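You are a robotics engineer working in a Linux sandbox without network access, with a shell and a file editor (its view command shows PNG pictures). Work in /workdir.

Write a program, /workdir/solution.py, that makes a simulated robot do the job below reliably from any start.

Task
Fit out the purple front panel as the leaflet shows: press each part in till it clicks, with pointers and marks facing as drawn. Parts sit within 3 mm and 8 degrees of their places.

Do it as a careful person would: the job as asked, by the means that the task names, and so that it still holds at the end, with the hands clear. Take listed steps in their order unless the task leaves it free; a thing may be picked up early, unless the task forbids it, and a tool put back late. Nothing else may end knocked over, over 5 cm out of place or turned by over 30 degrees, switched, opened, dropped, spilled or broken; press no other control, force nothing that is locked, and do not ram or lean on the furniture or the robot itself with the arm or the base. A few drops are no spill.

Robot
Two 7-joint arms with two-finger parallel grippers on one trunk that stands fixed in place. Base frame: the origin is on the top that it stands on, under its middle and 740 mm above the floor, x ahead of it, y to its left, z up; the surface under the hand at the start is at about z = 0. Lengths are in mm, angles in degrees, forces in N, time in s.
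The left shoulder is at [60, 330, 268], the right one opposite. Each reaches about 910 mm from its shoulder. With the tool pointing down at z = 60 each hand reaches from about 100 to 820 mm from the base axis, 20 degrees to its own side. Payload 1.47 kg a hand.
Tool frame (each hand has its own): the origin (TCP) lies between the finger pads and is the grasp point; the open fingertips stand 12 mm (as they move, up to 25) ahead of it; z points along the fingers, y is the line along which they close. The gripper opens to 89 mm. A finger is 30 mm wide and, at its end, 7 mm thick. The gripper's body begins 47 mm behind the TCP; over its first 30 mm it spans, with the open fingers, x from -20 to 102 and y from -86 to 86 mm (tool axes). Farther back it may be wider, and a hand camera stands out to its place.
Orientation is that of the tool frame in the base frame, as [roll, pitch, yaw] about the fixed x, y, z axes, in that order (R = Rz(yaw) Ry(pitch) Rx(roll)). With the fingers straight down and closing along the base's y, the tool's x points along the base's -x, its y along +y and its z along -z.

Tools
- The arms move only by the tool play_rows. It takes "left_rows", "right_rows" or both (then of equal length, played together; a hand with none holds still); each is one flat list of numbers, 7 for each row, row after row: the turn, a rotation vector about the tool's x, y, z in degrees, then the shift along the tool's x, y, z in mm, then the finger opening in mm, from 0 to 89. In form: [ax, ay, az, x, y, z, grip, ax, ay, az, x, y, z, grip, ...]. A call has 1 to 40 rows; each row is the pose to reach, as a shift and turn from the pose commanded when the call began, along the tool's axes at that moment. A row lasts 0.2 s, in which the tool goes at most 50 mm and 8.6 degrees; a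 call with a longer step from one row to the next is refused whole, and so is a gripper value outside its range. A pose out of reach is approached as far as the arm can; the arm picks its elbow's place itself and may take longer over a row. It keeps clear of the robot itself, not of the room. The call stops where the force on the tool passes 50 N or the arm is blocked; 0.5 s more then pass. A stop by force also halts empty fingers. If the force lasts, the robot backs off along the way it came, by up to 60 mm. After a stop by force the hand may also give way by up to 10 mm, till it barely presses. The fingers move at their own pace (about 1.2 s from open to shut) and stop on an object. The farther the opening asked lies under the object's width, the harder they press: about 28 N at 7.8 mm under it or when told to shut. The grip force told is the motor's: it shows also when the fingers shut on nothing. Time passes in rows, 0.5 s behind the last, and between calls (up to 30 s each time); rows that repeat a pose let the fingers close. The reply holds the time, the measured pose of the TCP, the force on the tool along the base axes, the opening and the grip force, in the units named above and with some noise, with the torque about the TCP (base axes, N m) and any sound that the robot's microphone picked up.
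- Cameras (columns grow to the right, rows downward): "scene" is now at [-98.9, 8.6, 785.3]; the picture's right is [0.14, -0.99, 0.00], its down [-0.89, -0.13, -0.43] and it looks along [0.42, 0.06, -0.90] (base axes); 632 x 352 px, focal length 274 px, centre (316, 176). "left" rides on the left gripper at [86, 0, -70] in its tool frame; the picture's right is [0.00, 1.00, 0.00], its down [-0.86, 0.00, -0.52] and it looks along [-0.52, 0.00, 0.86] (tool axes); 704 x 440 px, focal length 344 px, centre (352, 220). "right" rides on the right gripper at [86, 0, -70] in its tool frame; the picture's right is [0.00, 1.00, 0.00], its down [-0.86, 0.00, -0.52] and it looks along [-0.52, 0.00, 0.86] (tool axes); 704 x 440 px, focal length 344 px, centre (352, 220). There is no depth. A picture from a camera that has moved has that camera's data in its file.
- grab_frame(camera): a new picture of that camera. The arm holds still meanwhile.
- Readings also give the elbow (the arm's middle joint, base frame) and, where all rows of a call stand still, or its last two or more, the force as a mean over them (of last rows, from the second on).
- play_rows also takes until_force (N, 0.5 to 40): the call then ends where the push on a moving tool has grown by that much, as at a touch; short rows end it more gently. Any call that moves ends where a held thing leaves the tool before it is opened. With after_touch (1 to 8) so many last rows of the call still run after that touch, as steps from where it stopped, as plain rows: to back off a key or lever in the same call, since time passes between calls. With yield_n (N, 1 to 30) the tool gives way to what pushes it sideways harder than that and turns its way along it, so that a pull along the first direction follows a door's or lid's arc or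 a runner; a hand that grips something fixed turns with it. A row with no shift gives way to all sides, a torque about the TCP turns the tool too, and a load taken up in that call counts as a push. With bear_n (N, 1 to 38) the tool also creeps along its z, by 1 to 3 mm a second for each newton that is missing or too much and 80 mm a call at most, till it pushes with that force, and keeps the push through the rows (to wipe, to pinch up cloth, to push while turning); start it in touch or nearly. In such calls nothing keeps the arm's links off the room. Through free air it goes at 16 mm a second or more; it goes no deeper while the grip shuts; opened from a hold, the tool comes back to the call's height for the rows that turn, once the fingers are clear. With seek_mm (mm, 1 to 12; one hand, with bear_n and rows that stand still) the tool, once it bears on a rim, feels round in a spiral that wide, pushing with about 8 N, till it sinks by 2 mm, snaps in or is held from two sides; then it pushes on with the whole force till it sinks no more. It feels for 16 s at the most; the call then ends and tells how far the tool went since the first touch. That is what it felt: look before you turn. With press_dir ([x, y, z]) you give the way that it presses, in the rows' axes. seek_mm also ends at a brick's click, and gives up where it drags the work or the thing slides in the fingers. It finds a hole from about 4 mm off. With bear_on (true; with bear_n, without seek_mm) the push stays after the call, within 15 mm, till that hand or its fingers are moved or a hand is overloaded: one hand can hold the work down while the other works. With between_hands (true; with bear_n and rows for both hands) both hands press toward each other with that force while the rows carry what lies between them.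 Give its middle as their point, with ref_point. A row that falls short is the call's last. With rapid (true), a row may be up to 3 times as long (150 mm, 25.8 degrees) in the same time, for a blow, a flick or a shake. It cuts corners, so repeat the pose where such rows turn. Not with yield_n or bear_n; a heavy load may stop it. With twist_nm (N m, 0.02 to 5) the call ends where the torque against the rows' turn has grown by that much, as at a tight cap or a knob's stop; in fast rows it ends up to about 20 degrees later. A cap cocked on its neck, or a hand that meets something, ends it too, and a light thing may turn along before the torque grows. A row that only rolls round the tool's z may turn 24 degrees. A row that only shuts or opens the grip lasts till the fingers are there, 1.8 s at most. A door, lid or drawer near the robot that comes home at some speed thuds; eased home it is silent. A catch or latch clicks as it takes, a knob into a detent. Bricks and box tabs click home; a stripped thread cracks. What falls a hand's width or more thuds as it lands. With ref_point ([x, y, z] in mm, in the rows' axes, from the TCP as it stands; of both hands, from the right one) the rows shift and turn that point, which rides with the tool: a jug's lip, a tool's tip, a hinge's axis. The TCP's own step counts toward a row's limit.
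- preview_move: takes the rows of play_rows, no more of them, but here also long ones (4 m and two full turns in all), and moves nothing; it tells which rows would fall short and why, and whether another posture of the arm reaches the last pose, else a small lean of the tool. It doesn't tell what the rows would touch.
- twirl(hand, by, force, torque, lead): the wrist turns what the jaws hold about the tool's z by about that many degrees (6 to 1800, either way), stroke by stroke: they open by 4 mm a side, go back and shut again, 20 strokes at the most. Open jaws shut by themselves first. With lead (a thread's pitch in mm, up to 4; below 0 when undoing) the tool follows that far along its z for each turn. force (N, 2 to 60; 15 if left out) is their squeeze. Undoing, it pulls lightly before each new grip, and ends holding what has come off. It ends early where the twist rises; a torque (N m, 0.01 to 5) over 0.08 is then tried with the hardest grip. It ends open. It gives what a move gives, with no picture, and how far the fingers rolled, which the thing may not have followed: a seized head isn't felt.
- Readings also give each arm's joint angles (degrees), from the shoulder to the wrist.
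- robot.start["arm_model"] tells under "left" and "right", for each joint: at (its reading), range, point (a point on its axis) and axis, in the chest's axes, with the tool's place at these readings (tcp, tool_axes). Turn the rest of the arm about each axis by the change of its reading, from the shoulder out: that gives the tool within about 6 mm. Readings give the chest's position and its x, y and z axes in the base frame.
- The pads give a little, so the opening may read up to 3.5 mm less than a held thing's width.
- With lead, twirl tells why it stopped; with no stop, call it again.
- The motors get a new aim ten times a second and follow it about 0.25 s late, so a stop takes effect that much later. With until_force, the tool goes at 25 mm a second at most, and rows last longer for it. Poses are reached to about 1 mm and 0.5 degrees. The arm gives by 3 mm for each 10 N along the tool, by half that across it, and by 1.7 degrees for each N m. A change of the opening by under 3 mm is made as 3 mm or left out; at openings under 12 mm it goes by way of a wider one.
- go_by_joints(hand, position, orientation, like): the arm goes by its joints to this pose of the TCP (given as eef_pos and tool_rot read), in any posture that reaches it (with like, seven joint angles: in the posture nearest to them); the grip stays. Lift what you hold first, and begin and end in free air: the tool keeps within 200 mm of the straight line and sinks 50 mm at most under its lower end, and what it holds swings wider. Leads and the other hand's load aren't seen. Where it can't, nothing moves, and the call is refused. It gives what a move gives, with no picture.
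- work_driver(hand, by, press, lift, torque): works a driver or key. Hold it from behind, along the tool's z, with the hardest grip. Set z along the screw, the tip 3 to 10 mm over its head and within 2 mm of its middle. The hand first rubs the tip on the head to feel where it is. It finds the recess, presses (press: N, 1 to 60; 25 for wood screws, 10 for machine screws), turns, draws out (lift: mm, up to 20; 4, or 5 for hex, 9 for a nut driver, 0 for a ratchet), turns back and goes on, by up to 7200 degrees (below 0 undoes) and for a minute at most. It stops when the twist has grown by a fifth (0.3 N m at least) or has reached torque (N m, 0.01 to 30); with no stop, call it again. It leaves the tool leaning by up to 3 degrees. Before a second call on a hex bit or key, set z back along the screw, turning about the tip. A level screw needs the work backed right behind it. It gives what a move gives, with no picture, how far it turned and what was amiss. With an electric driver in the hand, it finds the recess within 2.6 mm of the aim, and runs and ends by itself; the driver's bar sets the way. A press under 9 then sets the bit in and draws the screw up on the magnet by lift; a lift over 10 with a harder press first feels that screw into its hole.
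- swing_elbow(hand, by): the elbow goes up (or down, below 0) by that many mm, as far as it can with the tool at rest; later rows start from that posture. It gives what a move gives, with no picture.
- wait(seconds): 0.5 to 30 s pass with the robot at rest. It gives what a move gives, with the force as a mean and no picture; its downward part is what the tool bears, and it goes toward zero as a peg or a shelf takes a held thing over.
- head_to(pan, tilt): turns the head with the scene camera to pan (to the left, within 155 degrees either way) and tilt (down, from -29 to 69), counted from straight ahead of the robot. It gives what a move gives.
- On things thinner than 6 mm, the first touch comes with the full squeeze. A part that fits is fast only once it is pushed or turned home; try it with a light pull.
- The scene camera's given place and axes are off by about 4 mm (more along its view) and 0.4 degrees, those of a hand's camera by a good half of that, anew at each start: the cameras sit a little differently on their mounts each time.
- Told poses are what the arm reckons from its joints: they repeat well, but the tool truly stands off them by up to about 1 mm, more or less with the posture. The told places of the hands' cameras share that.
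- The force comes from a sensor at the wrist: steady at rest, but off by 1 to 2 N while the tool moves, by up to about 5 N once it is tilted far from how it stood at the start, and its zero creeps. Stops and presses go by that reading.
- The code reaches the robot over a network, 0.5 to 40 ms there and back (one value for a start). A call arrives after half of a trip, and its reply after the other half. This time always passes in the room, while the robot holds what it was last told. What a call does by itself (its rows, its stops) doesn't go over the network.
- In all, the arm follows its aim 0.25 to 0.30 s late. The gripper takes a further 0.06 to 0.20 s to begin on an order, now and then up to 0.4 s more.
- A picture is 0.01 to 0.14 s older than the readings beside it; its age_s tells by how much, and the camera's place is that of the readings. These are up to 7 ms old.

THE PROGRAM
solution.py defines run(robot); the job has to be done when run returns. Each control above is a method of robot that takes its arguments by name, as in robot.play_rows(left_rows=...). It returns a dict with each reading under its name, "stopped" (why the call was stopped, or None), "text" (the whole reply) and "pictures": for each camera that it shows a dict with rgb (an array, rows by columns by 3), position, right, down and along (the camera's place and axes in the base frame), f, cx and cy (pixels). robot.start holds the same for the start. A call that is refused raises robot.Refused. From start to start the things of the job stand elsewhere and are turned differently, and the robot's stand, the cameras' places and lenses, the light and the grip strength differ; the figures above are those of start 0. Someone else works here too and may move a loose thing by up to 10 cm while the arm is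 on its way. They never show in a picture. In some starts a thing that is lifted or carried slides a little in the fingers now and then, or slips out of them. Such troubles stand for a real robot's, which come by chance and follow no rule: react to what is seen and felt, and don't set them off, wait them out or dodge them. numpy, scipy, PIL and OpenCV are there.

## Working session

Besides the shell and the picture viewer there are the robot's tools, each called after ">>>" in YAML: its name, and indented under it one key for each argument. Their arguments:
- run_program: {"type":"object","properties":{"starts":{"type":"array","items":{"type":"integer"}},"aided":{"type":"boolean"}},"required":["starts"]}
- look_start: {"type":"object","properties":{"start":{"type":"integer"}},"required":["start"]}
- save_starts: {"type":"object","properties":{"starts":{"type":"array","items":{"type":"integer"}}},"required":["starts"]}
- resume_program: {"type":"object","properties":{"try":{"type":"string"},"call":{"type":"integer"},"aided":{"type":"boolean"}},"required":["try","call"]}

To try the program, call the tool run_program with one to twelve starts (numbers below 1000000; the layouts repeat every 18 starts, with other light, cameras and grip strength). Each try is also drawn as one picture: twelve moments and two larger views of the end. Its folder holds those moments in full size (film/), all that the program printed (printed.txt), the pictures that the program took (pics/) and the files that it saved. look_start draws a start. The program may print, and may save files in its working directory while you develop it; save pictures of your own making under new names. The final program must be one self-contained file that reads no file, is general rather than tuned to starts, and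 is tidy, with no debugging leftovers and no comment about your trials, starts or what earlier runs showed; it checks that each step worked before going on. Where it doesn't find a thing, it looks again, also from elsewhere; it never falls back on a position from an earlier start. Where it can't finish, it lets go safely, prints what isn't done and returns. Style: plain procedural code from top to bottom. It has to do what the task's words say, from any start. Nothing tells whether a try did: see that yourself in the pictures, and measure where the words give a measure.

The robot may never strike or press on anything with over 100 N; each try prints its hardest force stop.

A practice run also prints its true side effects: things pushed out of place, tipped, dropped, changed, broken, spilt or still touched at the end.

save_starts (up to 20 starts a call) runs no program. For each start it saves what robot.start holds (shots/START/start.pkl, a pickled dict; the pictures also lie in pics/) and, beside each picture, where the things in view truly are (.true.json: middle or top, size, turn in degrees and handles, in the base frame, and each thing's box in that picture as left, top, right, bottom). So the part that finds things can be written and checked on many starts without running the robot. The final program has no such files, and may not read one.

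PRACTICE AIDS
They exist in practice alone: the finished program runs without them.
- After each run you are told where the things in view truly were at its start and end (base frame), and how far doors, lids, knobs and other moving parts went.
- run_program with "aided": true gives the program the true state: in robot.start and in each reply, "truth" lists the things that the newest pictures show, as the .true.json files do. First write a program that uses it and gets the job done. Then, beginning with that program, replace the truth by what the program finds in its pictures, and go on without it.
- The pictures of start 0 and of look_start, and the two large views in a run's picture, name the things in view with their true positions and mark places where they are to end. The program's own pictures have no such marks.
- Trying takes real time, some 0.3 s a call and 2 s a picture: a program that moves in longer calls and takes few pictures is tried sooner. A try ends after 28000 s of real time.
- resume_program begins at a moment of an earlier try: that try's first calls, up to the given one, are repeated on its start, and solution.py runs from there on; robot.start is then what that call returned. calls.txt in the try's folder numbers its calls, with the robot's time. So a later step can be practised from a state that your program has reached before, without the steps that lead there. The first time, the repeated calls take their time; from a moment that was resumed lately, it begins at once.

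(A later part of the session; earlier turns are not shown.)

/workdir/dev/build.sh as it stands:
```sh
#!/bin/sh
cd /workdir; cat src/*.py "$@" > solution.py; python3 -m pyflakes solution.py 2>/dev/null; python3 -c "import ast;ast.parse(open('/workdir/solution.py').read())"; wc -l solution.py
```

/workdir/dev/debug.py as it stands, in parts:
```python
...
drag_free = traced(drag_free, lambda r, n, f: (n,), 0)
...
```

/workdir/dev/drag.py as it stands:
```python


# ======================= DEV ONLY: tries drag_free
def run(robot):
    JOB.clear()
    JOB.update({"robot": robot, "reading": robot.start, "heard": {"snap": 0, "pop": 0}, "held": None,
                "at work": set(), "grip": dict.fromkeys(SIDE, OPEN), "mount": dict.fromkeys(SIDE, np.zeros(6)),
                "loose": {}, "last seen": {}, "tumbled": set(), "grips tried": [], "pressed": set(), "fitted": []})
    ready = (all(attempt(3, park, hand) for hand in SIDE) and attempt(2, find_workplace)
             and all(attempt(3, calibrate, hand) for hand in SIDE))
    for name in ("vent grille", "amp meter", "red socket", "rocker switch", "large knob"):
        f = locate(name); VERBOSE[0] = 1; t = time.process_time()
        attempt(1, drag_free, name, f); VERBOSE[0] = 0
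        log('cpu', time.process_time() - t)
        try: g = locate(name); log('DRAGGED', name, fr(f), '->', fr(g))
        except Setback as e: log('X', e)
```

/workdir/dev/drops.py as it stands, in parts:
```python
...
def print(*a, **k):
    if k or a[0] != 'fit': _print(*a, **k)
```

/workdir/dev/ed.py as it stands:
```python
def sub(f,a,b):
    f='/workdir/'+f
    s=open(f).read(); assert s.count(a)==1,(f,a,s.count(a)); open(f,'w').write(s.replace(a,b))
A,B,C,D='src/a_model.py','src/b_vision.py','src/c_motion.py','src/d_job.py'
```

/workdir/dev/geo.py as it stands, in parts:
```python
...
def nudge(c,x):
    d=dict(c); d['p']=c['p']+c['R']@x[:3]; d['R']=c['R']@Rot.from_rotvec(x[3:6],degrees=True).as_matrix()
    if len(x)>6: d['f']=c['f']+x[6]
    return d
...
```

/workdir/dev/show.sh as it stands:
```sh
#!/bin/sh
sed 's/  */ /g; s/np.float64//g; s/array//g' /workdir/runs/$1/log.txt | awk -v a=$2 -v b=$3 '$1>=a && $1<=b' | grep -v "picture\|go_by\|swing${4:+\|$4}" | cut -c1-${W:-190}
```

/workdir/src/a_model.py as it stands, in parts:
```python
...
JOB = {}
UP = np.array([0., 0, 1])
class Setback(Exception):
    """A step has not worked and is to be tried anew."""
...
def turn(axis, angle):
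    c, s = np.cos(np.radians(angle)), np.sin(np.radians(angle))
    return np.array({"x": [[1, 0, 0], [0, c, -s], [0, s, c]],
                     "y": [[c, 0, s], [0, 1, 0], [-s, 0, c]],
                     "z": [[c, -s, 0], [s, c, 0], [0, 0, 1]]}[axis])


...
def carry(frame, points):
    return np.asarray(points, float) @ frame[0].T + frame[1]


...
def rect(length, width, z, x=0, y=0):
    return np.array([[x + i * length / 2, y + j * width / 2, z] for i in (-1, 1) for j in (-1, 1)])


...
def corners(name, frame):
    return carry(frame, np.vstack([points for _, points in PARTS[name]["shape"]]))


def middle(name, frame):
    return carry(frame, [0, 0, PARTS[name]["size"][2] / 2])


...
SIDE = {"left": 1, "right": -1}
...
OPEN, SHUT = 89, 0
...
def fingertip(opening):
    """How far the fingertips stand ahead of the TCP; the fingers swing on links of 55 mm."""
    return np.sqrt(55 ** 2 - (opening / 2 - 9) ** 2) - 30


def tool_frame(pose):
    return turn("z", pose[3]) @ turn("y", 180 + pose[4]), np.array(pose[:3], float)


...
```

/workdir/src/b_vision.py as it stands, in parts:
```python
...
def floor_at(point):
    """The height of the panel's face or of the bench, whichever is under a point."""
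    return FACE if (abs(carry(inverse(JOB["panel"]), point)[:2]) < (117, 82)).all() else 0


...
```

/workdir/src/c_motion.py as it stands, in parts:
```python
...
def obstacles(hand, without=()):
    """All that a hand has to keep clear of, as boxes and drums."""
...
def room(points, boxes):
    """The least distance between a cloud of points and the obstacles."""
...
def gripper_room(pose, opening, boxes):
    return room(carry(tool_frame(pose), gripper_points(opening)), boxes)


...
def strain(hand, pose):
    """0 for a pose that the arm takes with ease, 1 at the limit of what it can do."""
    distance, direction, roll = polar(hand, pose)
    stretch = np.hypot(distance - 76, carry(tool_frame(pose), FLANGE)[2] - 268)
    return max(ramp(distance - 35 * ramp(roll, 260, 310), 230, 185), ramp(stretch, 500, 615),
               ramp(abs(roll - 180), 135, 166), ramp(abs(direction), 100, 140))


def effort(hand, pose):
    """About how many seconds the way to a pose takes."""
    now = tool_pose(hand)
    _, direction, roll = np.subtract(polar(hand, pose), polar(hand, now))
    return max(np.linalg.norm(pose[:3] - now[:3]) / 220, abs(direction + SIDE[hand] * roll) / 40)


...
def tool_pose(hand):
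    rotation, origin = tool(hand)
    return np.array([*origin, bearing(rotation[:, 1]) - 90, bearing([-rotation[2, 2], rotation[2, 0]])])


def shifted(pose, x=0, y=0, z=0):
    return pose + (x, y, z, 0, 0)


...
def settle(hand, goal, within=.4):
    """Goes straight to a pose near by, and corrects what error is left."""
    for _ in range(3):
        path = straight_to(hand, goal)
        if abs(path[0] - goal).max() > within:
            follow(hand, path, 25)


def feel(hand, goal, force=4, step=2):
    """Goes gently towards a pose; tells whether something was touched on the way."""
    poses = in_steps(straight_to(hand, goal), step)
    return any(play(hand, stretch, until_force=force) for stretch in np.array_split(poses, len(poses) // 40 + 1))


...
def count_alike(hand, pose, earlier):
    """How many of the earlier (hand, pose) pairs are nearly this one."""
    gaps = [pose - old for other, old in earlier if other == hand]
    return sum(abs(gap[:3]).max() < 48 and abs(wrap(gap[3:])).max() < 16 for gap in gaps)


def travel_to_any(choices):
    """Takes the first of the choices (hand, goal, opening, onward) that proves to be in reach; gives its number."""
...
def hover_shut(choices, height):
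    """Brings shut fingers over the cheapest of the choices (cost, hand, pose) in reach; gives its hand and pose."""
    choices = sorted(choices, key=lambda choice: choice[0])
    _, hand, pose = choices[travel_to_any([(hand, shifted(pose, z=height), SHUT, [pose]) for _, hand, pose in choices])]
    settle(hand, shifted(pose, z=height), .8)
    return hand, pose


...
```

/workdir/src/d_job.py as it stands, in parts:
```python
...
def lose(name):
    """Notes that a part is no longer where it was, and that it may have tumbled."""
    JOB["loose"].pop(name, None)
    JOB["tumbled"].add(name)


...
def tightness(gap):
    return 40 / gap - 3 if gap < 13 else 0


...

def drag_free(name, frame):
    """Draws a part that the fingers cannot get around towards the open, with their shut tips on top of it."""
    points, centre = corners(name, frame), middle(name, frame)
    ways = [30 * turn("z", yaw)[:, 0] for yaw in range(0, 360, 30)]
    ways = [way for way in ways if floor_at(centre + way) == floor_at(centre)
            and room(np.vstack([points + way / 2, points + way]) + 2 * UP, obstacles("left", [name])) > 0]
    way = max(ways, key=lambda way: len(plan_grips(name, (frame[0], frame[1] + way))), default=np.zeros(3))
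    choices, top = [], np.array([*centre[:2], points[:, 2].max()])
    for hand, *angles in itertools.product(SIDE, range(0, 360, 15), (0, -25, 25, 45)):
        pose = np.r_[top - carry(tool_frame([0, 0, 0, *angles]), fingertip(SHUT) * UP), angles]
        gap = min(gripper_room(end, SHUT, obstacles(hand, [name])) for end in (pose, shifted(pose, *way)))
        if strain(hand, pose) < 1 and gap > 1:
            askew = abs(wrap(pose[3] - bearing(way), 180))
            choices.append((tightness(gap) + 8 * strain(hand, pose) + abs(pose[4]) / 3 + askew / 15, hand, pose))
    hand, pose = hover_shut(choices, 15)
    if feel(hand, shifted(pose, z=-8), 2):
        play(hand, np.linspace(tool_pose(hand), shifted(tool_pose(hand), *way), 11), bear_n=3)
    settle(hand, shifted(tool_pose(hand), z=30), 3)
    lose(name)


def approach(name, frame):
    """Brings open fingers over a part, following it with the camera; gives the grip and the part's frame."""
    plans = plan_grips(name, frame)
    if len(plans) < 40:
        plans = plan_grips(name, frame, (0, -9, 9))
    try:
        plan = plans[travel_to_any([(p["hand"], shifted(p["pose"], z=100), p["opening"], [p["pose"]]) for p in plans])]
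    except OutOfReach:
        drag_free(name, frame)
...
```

```bash
cd /workdir; W=190 dev/show.sh 019_start23 45 200 "find_parts\|plan_grips" | head -70; awk 'length>120 {print FILENAME": "FNR": "$0}' src/*.py
```

```text
 46 74.1 play_ l 1 [ 129.1 700.6 324. -159.7 0. ] F [-0.1 0. -0.1] w 0.0 
 47 79.8 play_ l 18 [ 70.5 190.2 53.1 -240.1 -25.3] F [0. 0.2 0. ] w 0.0 
 47 79.8 travel left [ 70.5 190.2 53.1 -240.1 -25.3] q [ 35. -35. 49. 171. 34. 66. -11.]
 48 81.4 play_ l 1 [ 70.1 192.9 53.3 -240. -24.6] F [0. 0.3 0.3] w 0.0 
 49 82.1 play_ l 1 [ 71.1 191.2 52.2 -240. -24.9] F [-0.2 -0.1 0. ] w 0.0 
 50 83.9 play_ l 12 {'until_force': 2} [ 70.5 191.5 44.4 -240.1 -25.3] F [0.1 0.5 0.9] w 0.0 TOUCH 
 51 86.6 play_ l 11 {'bear_n': 3} [ 83.9 168.6 36.4 -240.1 -25.3] F [-0.3 -0.1 -0.1] w 0.0 
 52 87.6 play_ l 2 [ 83.5 168.4 66.2 -240.1 -25.2] F [0.1 0. 0. ] w 0.0 
 52 87.6 drag_free vent grille
 52 87.6 cpu 0.523148603000001
 55 90.9 travel left [ 131.6 135.9 222.3 -224.7 -14.8] q [ 27. -49. 29. 150. 21. 90. -3.]
 58 92.7 travel left [ 71.8 187.4 124.1 -240.5 -15.1] q [ 45. -63. 36. 172. 31. 84. -10.]
 61 93.7 travel left [ 74.7 190.2 125.4 -224.6 -15.2] q [ 40. -66. 34. 173. 32. 87. -0.]
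 64 94.5 travel left [ 76.1 189.8 124.4 -224.8 -14.7] q [ 40. -66. 34. 173. 32. 86. -0.]
 65 94.5 study_part vent grille [ 64.7 198. 0. ] h-43.6 l3
 65 94.5 DRAGGED vent grille [ 65.5 200.6 -0. ] h136.7 l0 -> [ 64.6 198.1 -0. ] h-43.5 l0
 67 101.5 play_ l 1 [ 76.2 189.8 124.2 -225.2 -14.7] F [-0.2 0.1 0. ] w 0.0 
 68 103.6 play_ l 8 [ 352.9 193.2 62.1 -180. -0.3] F [-0.3 0.1 0.2] w 0.0 
 68 103.6 travel left [ 352.9 193.2 62.1 -180. -0.3] q [-16. -11. 43. 158. 15. 32. 14.]
 69 106.0 play_ l 12 {'until_force': 2} [ 353.2 193.2 47.5 -180.1 -0.1] F [-0.7 0.1 0.8] w 0.0 TOUCH 
 70 108.8 play_ l 11 {'bear_n': 3} [ 325.4 192.6 49.1 -180. 0.7] F [ 2.9 -0.1 6. ] w 0.0 
 71 109.7 play_ l 2 [ 323.6 192.9 76.2 -180. 0.2] F [-0.2 0.2 -0.4] w 0.0 
 71 109.7 drag_free amp meter
 71 109.7 cpu 1.6703666099999985
 74 113.3 travel left [ 381.3 209.8 238.2 -149.7 -0.3] q [-20. -31. 34. 139. 18. 69. 34.]
 77 116.8 travel left [ 338.6 187.4 127.8 -165.2 0.1] q [-11. -28. 39. 156. 23. 49. 24.]
 81 121.6 travel left [358.9 179.2 128.2 -59.7 0. ] q [ -5. -21. 33. 152. 15. 46. 135.]
 85 129.2 travel left [361.7 201.4 127.8 44.9 0.1] q [ 32. -19. -10. 154. -4. 45. -109.]
 86 129.2 study_part amp meter [352.6 191.4 0.6] h106.9 l1
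 86 129.2 DRAGGED amp meter [353.5 192.6 -0. ] h106.9 l0 -> [352.6 191.6 0.3] h106.9 l0
 88 147.7 play_ l 14 [ 129.2 697.8 321.8 -219.7 -0.4] F [-0.2 -0.1 -0.1] w 88.8 
 89 149.0 travel left [ 129.5 697.7 321.3 -219.8 -0.3] q [ -48. -23. -25. 122. -10. 80. -110.]
 92 153.1 play_ r 1 [ 128.6 -699.6 321.2 39.9 0.1] F [ 0.1 0.2 -0.1] w 0.0 
 93 157.0 play_ r 17 [ 278.2 -451.1 206.8 -187.7 0. ] F [-0.2 -0.3 -0.2] w 0.0 
 94 161.1 play_ r 17 [ 352. -227.6 71. -59.9 0.1] F [ 0.1 0.1 -0.3] w 0.0 
 94 161.1 travel right [ 352. -227.6 71. -59.9 0.1] q [ 21. -13. -2. 161. -1. 32. -100.]
 95 163.7 play_ r 12 {'until_force': 2} [ 351.7 -227.8 55. -60. 0.1] F [0. 0. 0.4] w 0.0 TOUCH 
 96 166.4 play_ r 11 {'bear_n': 3} [ 336.7 -201.3 59.1 -60.1 0.1] F [0.2 0.5 1.6] w 0.0 
 97 167.4 play_ r 2 [ 336.5 -201.9 89.1 -60.1 0.2] F [ 0.2 0.5 -0.5] w 0.0 
 97 167.4 drag_free red socket
 97 167.4 cpu 11.396462767000003
 100 170.8 travel right [ 335.9 -199.7 237.3 -60.2 -0.1] q [ 24. -34. 1. 146. 0. 68. -95.]
 103 173.0 travel right [ 349.1 -219.7 130.6 -74.6 -0.2] q [ 20. -23. 1. 157. 0. 47. -85.]
 106 175.6 travel right [ 360.2 -206.3 131.4 0. -0.3] q [ 34. -21. -11. 154. -6. 46. -153.]
 110 183.2 travel right [ 341.6 -191.8 130.7 -254.9 -0.2] q [ -8. -27. 34. 156. 20. 48. 85.]
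 111 183.2 study_part red socket [ 352.2 -218.8 9.2] h107.5 l71
 111 183.2 DRAGGED red socket [ 351.9 -227.5 -0. ] h0.7 l0 -> [ 352.2 -218.8 9.2] h107.5 l71
 113 190.1 play_ r 15 [ 131.7 -698.9 321. -0.1 0.1] F [ 0.4 0.3 -0.1] w 88.8 
 113 190.1 travel right [ 131.7 -698.9 321. -0.1 0.1] q [-64. -21. -12. 122. -4. 78. 105.]
 116 193.2 play_ l 1 [ 130. 697.2 321.4 -219.8 -0.3] F [-0.6 0.3 0.1] w 0.0 
 117 196.6 play_ l 13 [302.6 268.9 180.7 52.6 0.1] F [-0.3 0.2 -0.2] w 0.0 
 118 199.9 play_ l 13 [ 256.7 -207.1 66.3 0. -0.1] F [-0.6 0. -0.3] w 0.0 
 119 201.1 travel left [ 257. -207. 67. 0.1 -0.2] q [ -86. -34. 152. 102. 20. 49. -123.]
 120 201.8 play_ l 1 [ 257. -208.1 68.1 0.1 -0.2] F [-0.3 0.1 -0.2] w 0.0 
 121 204.4 play_ l 12 {'until_force': 2} [ 257.1 -208.2 53. -0.4 -0.1] F [-0.4 0.2 0.4] w 0.0 TOUCH 
 122 207.1 play_ l 11 {'bear_n': 3} [ 287.3 -208.1 49.2 -0.4 0.3] F [-0.6 0.1 -0.3] w 0.0 
 123 208.1 play_ l 2 [ 287.2 -208.1 80. -0.4 0.2] F [-0.1 0.3 0. ] w 0.0 
 123 208.1 drag_free rocker switch
 123 208.1 cpu 1.6173753849999954
 126 212.0 travel left [ 292.8 -171.6 235.3 45.3 19.9] q [-87. -15. 141. 103. 32. 65. -93.]
 129 217.8 travel left [ 271.3 -215.2 131.3 -30.2 0.2] q [ -89. -30. 153. 96. 16. 58. -152.]
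 132 221.3 travel left [ 272.5 -156.8 119.7 74.9 20.2] q [-80. -15. 142. 125. 42. 34. -74.]
 136 226.2 travel left [ 244.1 -208.5 131.4 -179.8 0.1] q [-87. -27. 155. 100. 13. 56. 63.]
 137 226.2 study_part rocker switch [ 258.8 -208.1 0.9] h-108.5 l1
 137 226.2 DRAGGED rocker switch [ 257.1 -207.9 -0. ] h-105.8 l0 -> [ 259. -208.3 0.1] h-108.5 l0
 139 237.1 play_ l 1 [ 243.9 -208.7 131.1 -179.8 -0. ] F [-0.5 0.2 -0.3] w 0.0 
 140 239.0 play_ l 7 [ 113.5 2.9 58.4 -150.3 0.2] F [-0.6 0.3 -0.2] w 0.0 
 140 239.0 travel left [ 113.5 2.9 58.4 -150.3 0.2] q [-68. 8. 148. 157. -9. 29. 117.]
 141 241.5 play_ l 12 {'until_force': 2} [ 113.4 1.6 43.4 -149.8 0.1] F [-0.7 0.6 1. ] w 0.0 TOUCH 
 142 244.3 play_ l 11 {'bear_n': 3} [ 128. 28.9 43.4 -149.8 -0.3] F [-0.5 0.2 -0.4] w 0.0 
src/d_job.py: 394:             choices.append((effort(hand, pose) + 3 * strain(hand, pose) + 20 * (hand not in JOB["at work"]), hand, pose))
```

```bash
cd /workdir/dev; cat mc.py; grep -n "hover_shut" -r ../src
```

```text
from lib import *
import collections
rng=np.random.default_rng(int(sys.argv[1])); stat=collections.Counter(); t=time.time()
for it in range(int(sys.argv[2])):
    s=rng.integers(18); T={t['name']:t for t in json.load(open(f'/workdir/shots/{s}/pics/000_scene.true.json'))['things']}
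    k=rng.integers(11); names=list(PARTS); n=names[k]; L=T['leaflet']
    JOB.clear(); JOB.update({'held':None,'fitted':names[:k],'grips tried':[],'panel':level_frame(*T['front panel']['centre'][:2],38,0),'reading':{f'{h}_eef_pos':[130,700*SIDE[h],320] for h in SIDE}|{f'{h}_tool_rot':[180,0,90*SIDE[h]] for h in SIDE}})
    lf=level_frame(*L['centre'][:2],0,L['yaw']+90); JOB['leaflet']=lf[0],carry(lf,[-96.5,0,0])
    JOB['loose']={m:true_frame(m,T) for m in names[k+1:] if tn(m) in T}
    if tn(n) not in T: continue
    while 1:
        u=rng.random(); p=u*np.array(T[tn(n)]['centre'])+(1-u)*seat(n)[1]+rng.normal(size=3)*55
        rest=rng.choice(['up','down','side','side'])
        R=turn('z',rng.uniform(0,360))@{'up':np.eye(3),'down':turn('x',180),'side':turn('y',90)@turn('z',90*rng.integers(4)*(1+(n=='vent grille')))}[rest]
        f=about_middle(n,R,p); f=R,f[1]-UP*(corners(n,f)[:,2].min()-floor_at(p)-.1)
        if room(np.vstack([corners(n,f),middle(n,f)]),obstacles('left'))>0 and p[0]>-60 and p[0]<JOB['leaflet'][1][0]+50: break
    P=plan_grips(n,f)
    if len(P)<40: P=plan_grips(n,f,(0,-9,9))
    kind='none' if not P else 'direct' if P[0]['direct'] else 'right' if P[0]['end']!=P[0]['pose'][4] else 'carry'
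    stat[rest,kind]+=1
    if len(P)<3: print(s,n,rest,len(P),middle(n,f).round(),(middle(n,f)-JOB['panel'][1]).round(),'head',round(bearing(R[:,2])),'leaf',JOB['leaflet'][1][0].round())
print(sorted(stat.items()),time.time()-t)
../src/d_job.py:224:    hand, pose = hover_shut(choices, 15)
../src/d_job.py:395:    hand, pose = hover_shut(choices, PARTS[name]["travel"] + 4)
../src/c_motion.py:243:def hover_shut(choices, height):
```

```bash
cd /workdir/dev && cat > u.py <<'E'
from ed import *
s=open('/workdir/'+D).read()
a=s.index('def drag_free'); b=s.index('def approach')
s=s[:a]+'''def nudge(name, frame):
    """Pushes a part that the fingers cannot get around towards the open, with their shut tips."""
    points, centre, choices = corners(name, frame), middle(name, frame), []
    for hand, direction in itertools.product(SIDE, range(0, 360, 15)):
        boxes, way = obstacles(hand, [name]), turn("z", direction)[:, 0]
        space = room(np.vstack([points + 20 * way, points + 40 * way]) + 2 * UP, boxes)
        if space < -4 or floor_at(centre + 40 * way) != floor_at(centre):
            continue
        for side, pitch in itertools.product(range(0, 360, 90), (0, -25, 25, 45)):
            pose = np.array([0., 0, 0, direction + side, pitch])
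            tips = carry(tool_frame(pose), rect(30, 14, fingertip(SHUT)))
            behind = ((centre - points) @ way).max() + np.ptp(tips @ way) / 2 + 8
            pose[:2] = (centre - behind * way - tips.mean(0))[:2]
            pose[2] = floor_at(centre) + 4 - tips[:, 2].min()
            end = shifted(pose, *48 * way)
            gap = min(gripper_room(pose, SHUT, boxes), gripper_room(end, SHUT, boxes))
            hardship = max(strain(hand, pose), strain(hand, end))
            if gap > 1 and hardship < 1:
                cost = tightness(gap) + 8 * hardship + abs(pitch) / 5 + 6 * (side % 180 == 0) - min(space, 40)
                choices.append((cost + 25 * count_alike(hand, pose, JOB["grips tried"]), hand, pose, end))
    hand, pose, end = hover_shut(choices, 40)
    JOB["grips tried"].append((hand, pose))
    lose(name)
    if not feel(hand, pose, step=4):
        feel(hand, end, 5, 4)
    settle(hand, shifted(tool_pose(hand), z=40), 3)


'''+s[b:]
s=s.replace('drag_free(name, frame)','nudge(name, frame)')
open('/workdir/'+D,'w').write(s)
sub(C,'''    """Brings shut fingers over the cheapest of the choices (cost, hand, pose) in reach; gives its hand and pose."""
    choices = sorted(choices, key=lambda choice: choice[0])
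    _, hand, pose = choices[travel_to_any([(hand, shifted(pose, z=height), SHUT, [pose]) for _, hand, pose in choices])]
    settle(hand, shifted(pose, z=height), .8)
    return hand, pose
''','''    """Brings shut fingers over the cheapest choice (cost, hand, poses...) in reach; gives its hand and poses."""
    choices = [choice[1:] for choice in sorted(choices, key=lambda choice: choice[0])]
    number = travel_to_any([(hand, shifted(poses[0], z=height), SHUT, poses) for hand, *poses in choices])
    hand, pose = choices[number][:2]
    settle(hand, shifted(pose, z=height), .8)
    return choices[number]
''')
sub(D,'''            choices.append((effort(hand, pose) + 3 * strain(hand, pose) + 20 * (hand not in JOB["at work"]), hand, pose))
''','''            cost = effort(hand, pose) + 3 * strain(hand, pose) + 20 * (hand not in JOB["at work"])
            choices.append((cost, hand, pose))
''')
E
python3 u.py; sed -i 's/drag_free/nudge/g' debug.py drag.py summ.py
python3 - <<'E'
s=open('/workdir/dev/mc.py').read()
s=s.replace("    if len(P)<3: print(","""    def hover_shut(c,h): raise Setback(len(c),[(round(x[0]),x[1],x[2].round(),(x[3]-x[2])[:2].round()) for x in sorted(c,key=lambda x:x[0])[:1]])
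    import lib; lib.hover_shut=hover_shut
    if len(P)<3:
        try: nudge(n,f)
        except Setback as e: print('   nudge',e)
    if len(P)<3: print(""")
open('/workdir/dev/mc.py','w').write(s)
E
nproc; for i in 1 2 3 4; do OMP_NUM_THREADS=1 python3 mc.py $i 150 > /tmp/mc$i.txt 2>&1 & done; wait; cat /tmp/mc?.txt | sed 's/  */ /g; s/np.str_//g; s/array//g'; cd ..; dev/build.sh dev/debug.py dev/drag.py
```

```text
2
 nudge (64, [(11, 'left', ([ 310., -166., 66., 90., 0.]), ([ 0., 48.]))])
2 green lamp side 0 [ 310. -129. 48.] [ 65. -34. 10.] head -64 leaf 432.0
 nudge (318, [(5, 'right', ([ 340., -109., 70., 240., 25.]), ([-42., 24.]))])
11 vent grille down 2 [285. -65. 46.] [-60. -70. 8.] head -175 leaf 518.0
[((('down'), 'right'), 57), ((('side'), 'carry'), 19), ((('side'), 'none'), 1), ((('side'), 'right'), 39), ((('up'), 'carry'), 3), ((('up'), 'direct'), 27)] 184.6415946483612
 nudge (161, [(-16, 'left', ([149., 72., 28., 120., 0.]), ([42., 24.]))])
0 vent grille side 0 [210. 107. 19.] [-135. 102. -19.] head -64 leaf 536.0
 nudge (14, [(11, 'right', ([ 318., -202., 28., 180., 0.]), ([-48., 0.]))])
3 red cap side 0 [ 282. -202. 10.] [ -63. -107. -28.] head -35 leaf 517.0
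[((('down'), 'carry'), 1), ((('down'), 'right'), 38), ((('side'), 'carry'), 30), ((('side'), 'none'), 2), ((('side'), 'right'), 38), ((('up'), 'carry'), 1), ((('up'), 'direct'), 34)] 163.90269470214844
 nudge (10, [(20, 'left', ([ 325., -100., 28., 0., 0.]), ([48., 0.]))])
15 red cap side 1 [ 359. -100. 10.] [ 14. -105. -28.] head 23 leaf 520.0
 nudge (115, [(5, 'left', ([134., 101., 66., 105., 0.]), ([46., 12.]))])
17 vent grille down 0 [194. 117. 46.] [-101. 62. 8.] head -110 leaf 467.0
 nudge (16, [(-2, 'right', ([ 428., -256., 28., 90., 0.]), ([48., 0.]))])
14 green lamp side 0 [ 458. -256. 10.] [ 113. -111. -28.] head 42 leaf 528.0
 nudge (134, [(-12, 'left', ([385., 167., 28., 120., 0.]), ([42., 24.]))])
13 vent grille side 0 [431. 194. 19.] [ 86. 189. -19.] head 174 leaf 518.0
 nudge (4, [(36, 'left', ([416., -99., 28., 0., 0.]), ([48., 0.]))])
15 red cap side 1 [452. -99. 10.] [ 107. -104. -28.] head -123 leaf 520.0
 nudge (8, [(34, 'left', ([360., 31., 70., 465., 45.]), ([ 12., -46.]))])
16 amp meter side 2 [372. -16. 53.] [ 27. -21. 15.] head 99 leaf 532.0
[((('down'), 'carry'), 1), ((('down'), 'none'), 1), ((('down'), 'right'), 40), ((('side'), 'carry'), 25), ((('side'), 'none'), 2), ((('side'), 'right'), 47), ((('up'), 'carry'), 2), ((('up'), 'direct'), 30)] 170.4552309513092
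 nudge (14, [(28, 'left', ([351., 79., 70., 0., -25.]), ([48., 0.]))])
4 large knob side 0 [400. 79. 54.] [ 55. -26. 16.] head -75 leaf 531.0
 nudge (24, [(7, 'left', ([379., 116., 28., 90., 0.]), ([48., 0.]))])
15 amp meter side 2 [412. 116. 25.] [ 67. 111. -13.] head -141 leaf 520.0
 nudge (4, [(12, 'left', ([101., -72., 28., 180., 0.]), ([ 0., 48.]))])
8 red cap side 2 [101. -44. 10.] [-144. -49. -28.] head -160 leaf 424.0
[((('down'), 'right'), 21), ((('side'), 'carry'), 31), ((('side'), 'none'), 1), ((('side'), 'right'), 55), ((('up'), 'carry'), 1), ((('up'), 'direct'), 35)] 153.98175930976868
1664 solution.py
```

```bash
cd /workdir/dev && cat > u.py <<'E'
from ed import *
sub(D,"gap = min(gripper_room(pose, SHUT, boxes), gripper_room(end, SHUT, boxes))","gap = min(gripper_room(pose, SHUT, everything), gripper_room(end, SHUT, others))")
sub(D,'''        boxes, way = obstacles(hand, [name]), turn("z", direction)[:, 0]
        space = room(np.vstack([points + 20 * way, points + 40 * way]) + 2 * UP, boxes)
''','''        everything, others, way = obstacles(hand), obstacles(hand, [name]), turn("z", direction)[:, 0]
        space = room(np.vstack([points + 20 * way, points + 40 * way]) + 2 * UP, others)
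''')
E
python3 u.py; cd ..; dev/build.sh dev/debug.py dev/drag.py
```

```text
1664 solution.py
```

>>> run_program:
  starts: [23]
  aided: true

```text
start 23: the program ran to its end; ended at 275 s after 162 calls; force stops 0; side effects: none; picture: runs/020_start23/film.png
truly, at the start (base frame, mm): black cable socket middle [351.0, 282.0, 16.0], turned -49.0 degrees; red cable socket middle [355.0, -226.0, 16.0], turned -53.0 degrees; red dust cap middle [31.0, -152.0, 10.0], turned 106.0 degrees; green pilot lamp middle [281.0, -345.0, 14.0], turned 156.0 degrees; large knob middle [112.0, 2.0, 9.0], turned -46.0 degrees; small knob middle [240.0, -393.0, 9.0], turned -174.0 degrees; rocker switch middle [258.0, -208.0, 15.0], turned 164.0 degrees; amp meter middle [354.0, 192.0, 12.0], turned 16.0 degrees; vent grille middle [66.0, 199.0, 8.0], turned 47.0 degrees; front panel middle [295.0, -45.0, 30.0], turned -90.0 degrees; leaflet middle [576.0, -65.0, 133.0], turned -90.0 degrees
truly, at the end (base frame, mm): black cable socket middle [351.0, 282.0, 16.0], turned -49.0 degrees; black dust cap middle [108.0, -109.0, 10.0], turned 144.0 degrees; red cable socket middle [322.0, -260.0, 16.0], turned -56.0 degrees; red dust cap middle [31.0, -152.0, 10.0], turned 106.0 degrees; green pilot lamp middle [281.0, -345.0, 14.0], turned 156.0 degrees; yellow pilot lamp middle [91.0, -54.0, 14.0], turned 138.0 degrees; large knob middle [112.0, 48.0, 9.0], turned -50.0 degrees; small knob middle [240.0, -393.0, 9.0], turned -174.0 degrees; rocker switch middle [227.0, -238.0, 15.0], turned 134.0 degrees; amp meter middle [375.0, 156.0, 12.0], turned 29.0 degrees; vent grille middle [89.0, 185.0, 8.0], turned 60.0 degrees; front panel middle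 [295.0, -45.0, 30.0], turned -90.0 degrees; leaflet middle [576.0, -65.0, 133.0], turned -90.0 degrees
```

```bash
cd /workdir; dev/build.sh; grep -c "DEV ONLY\|truth" solution.py; cp solution.py dev/final_v1.py
```

```text
1601 solution.py
0
```

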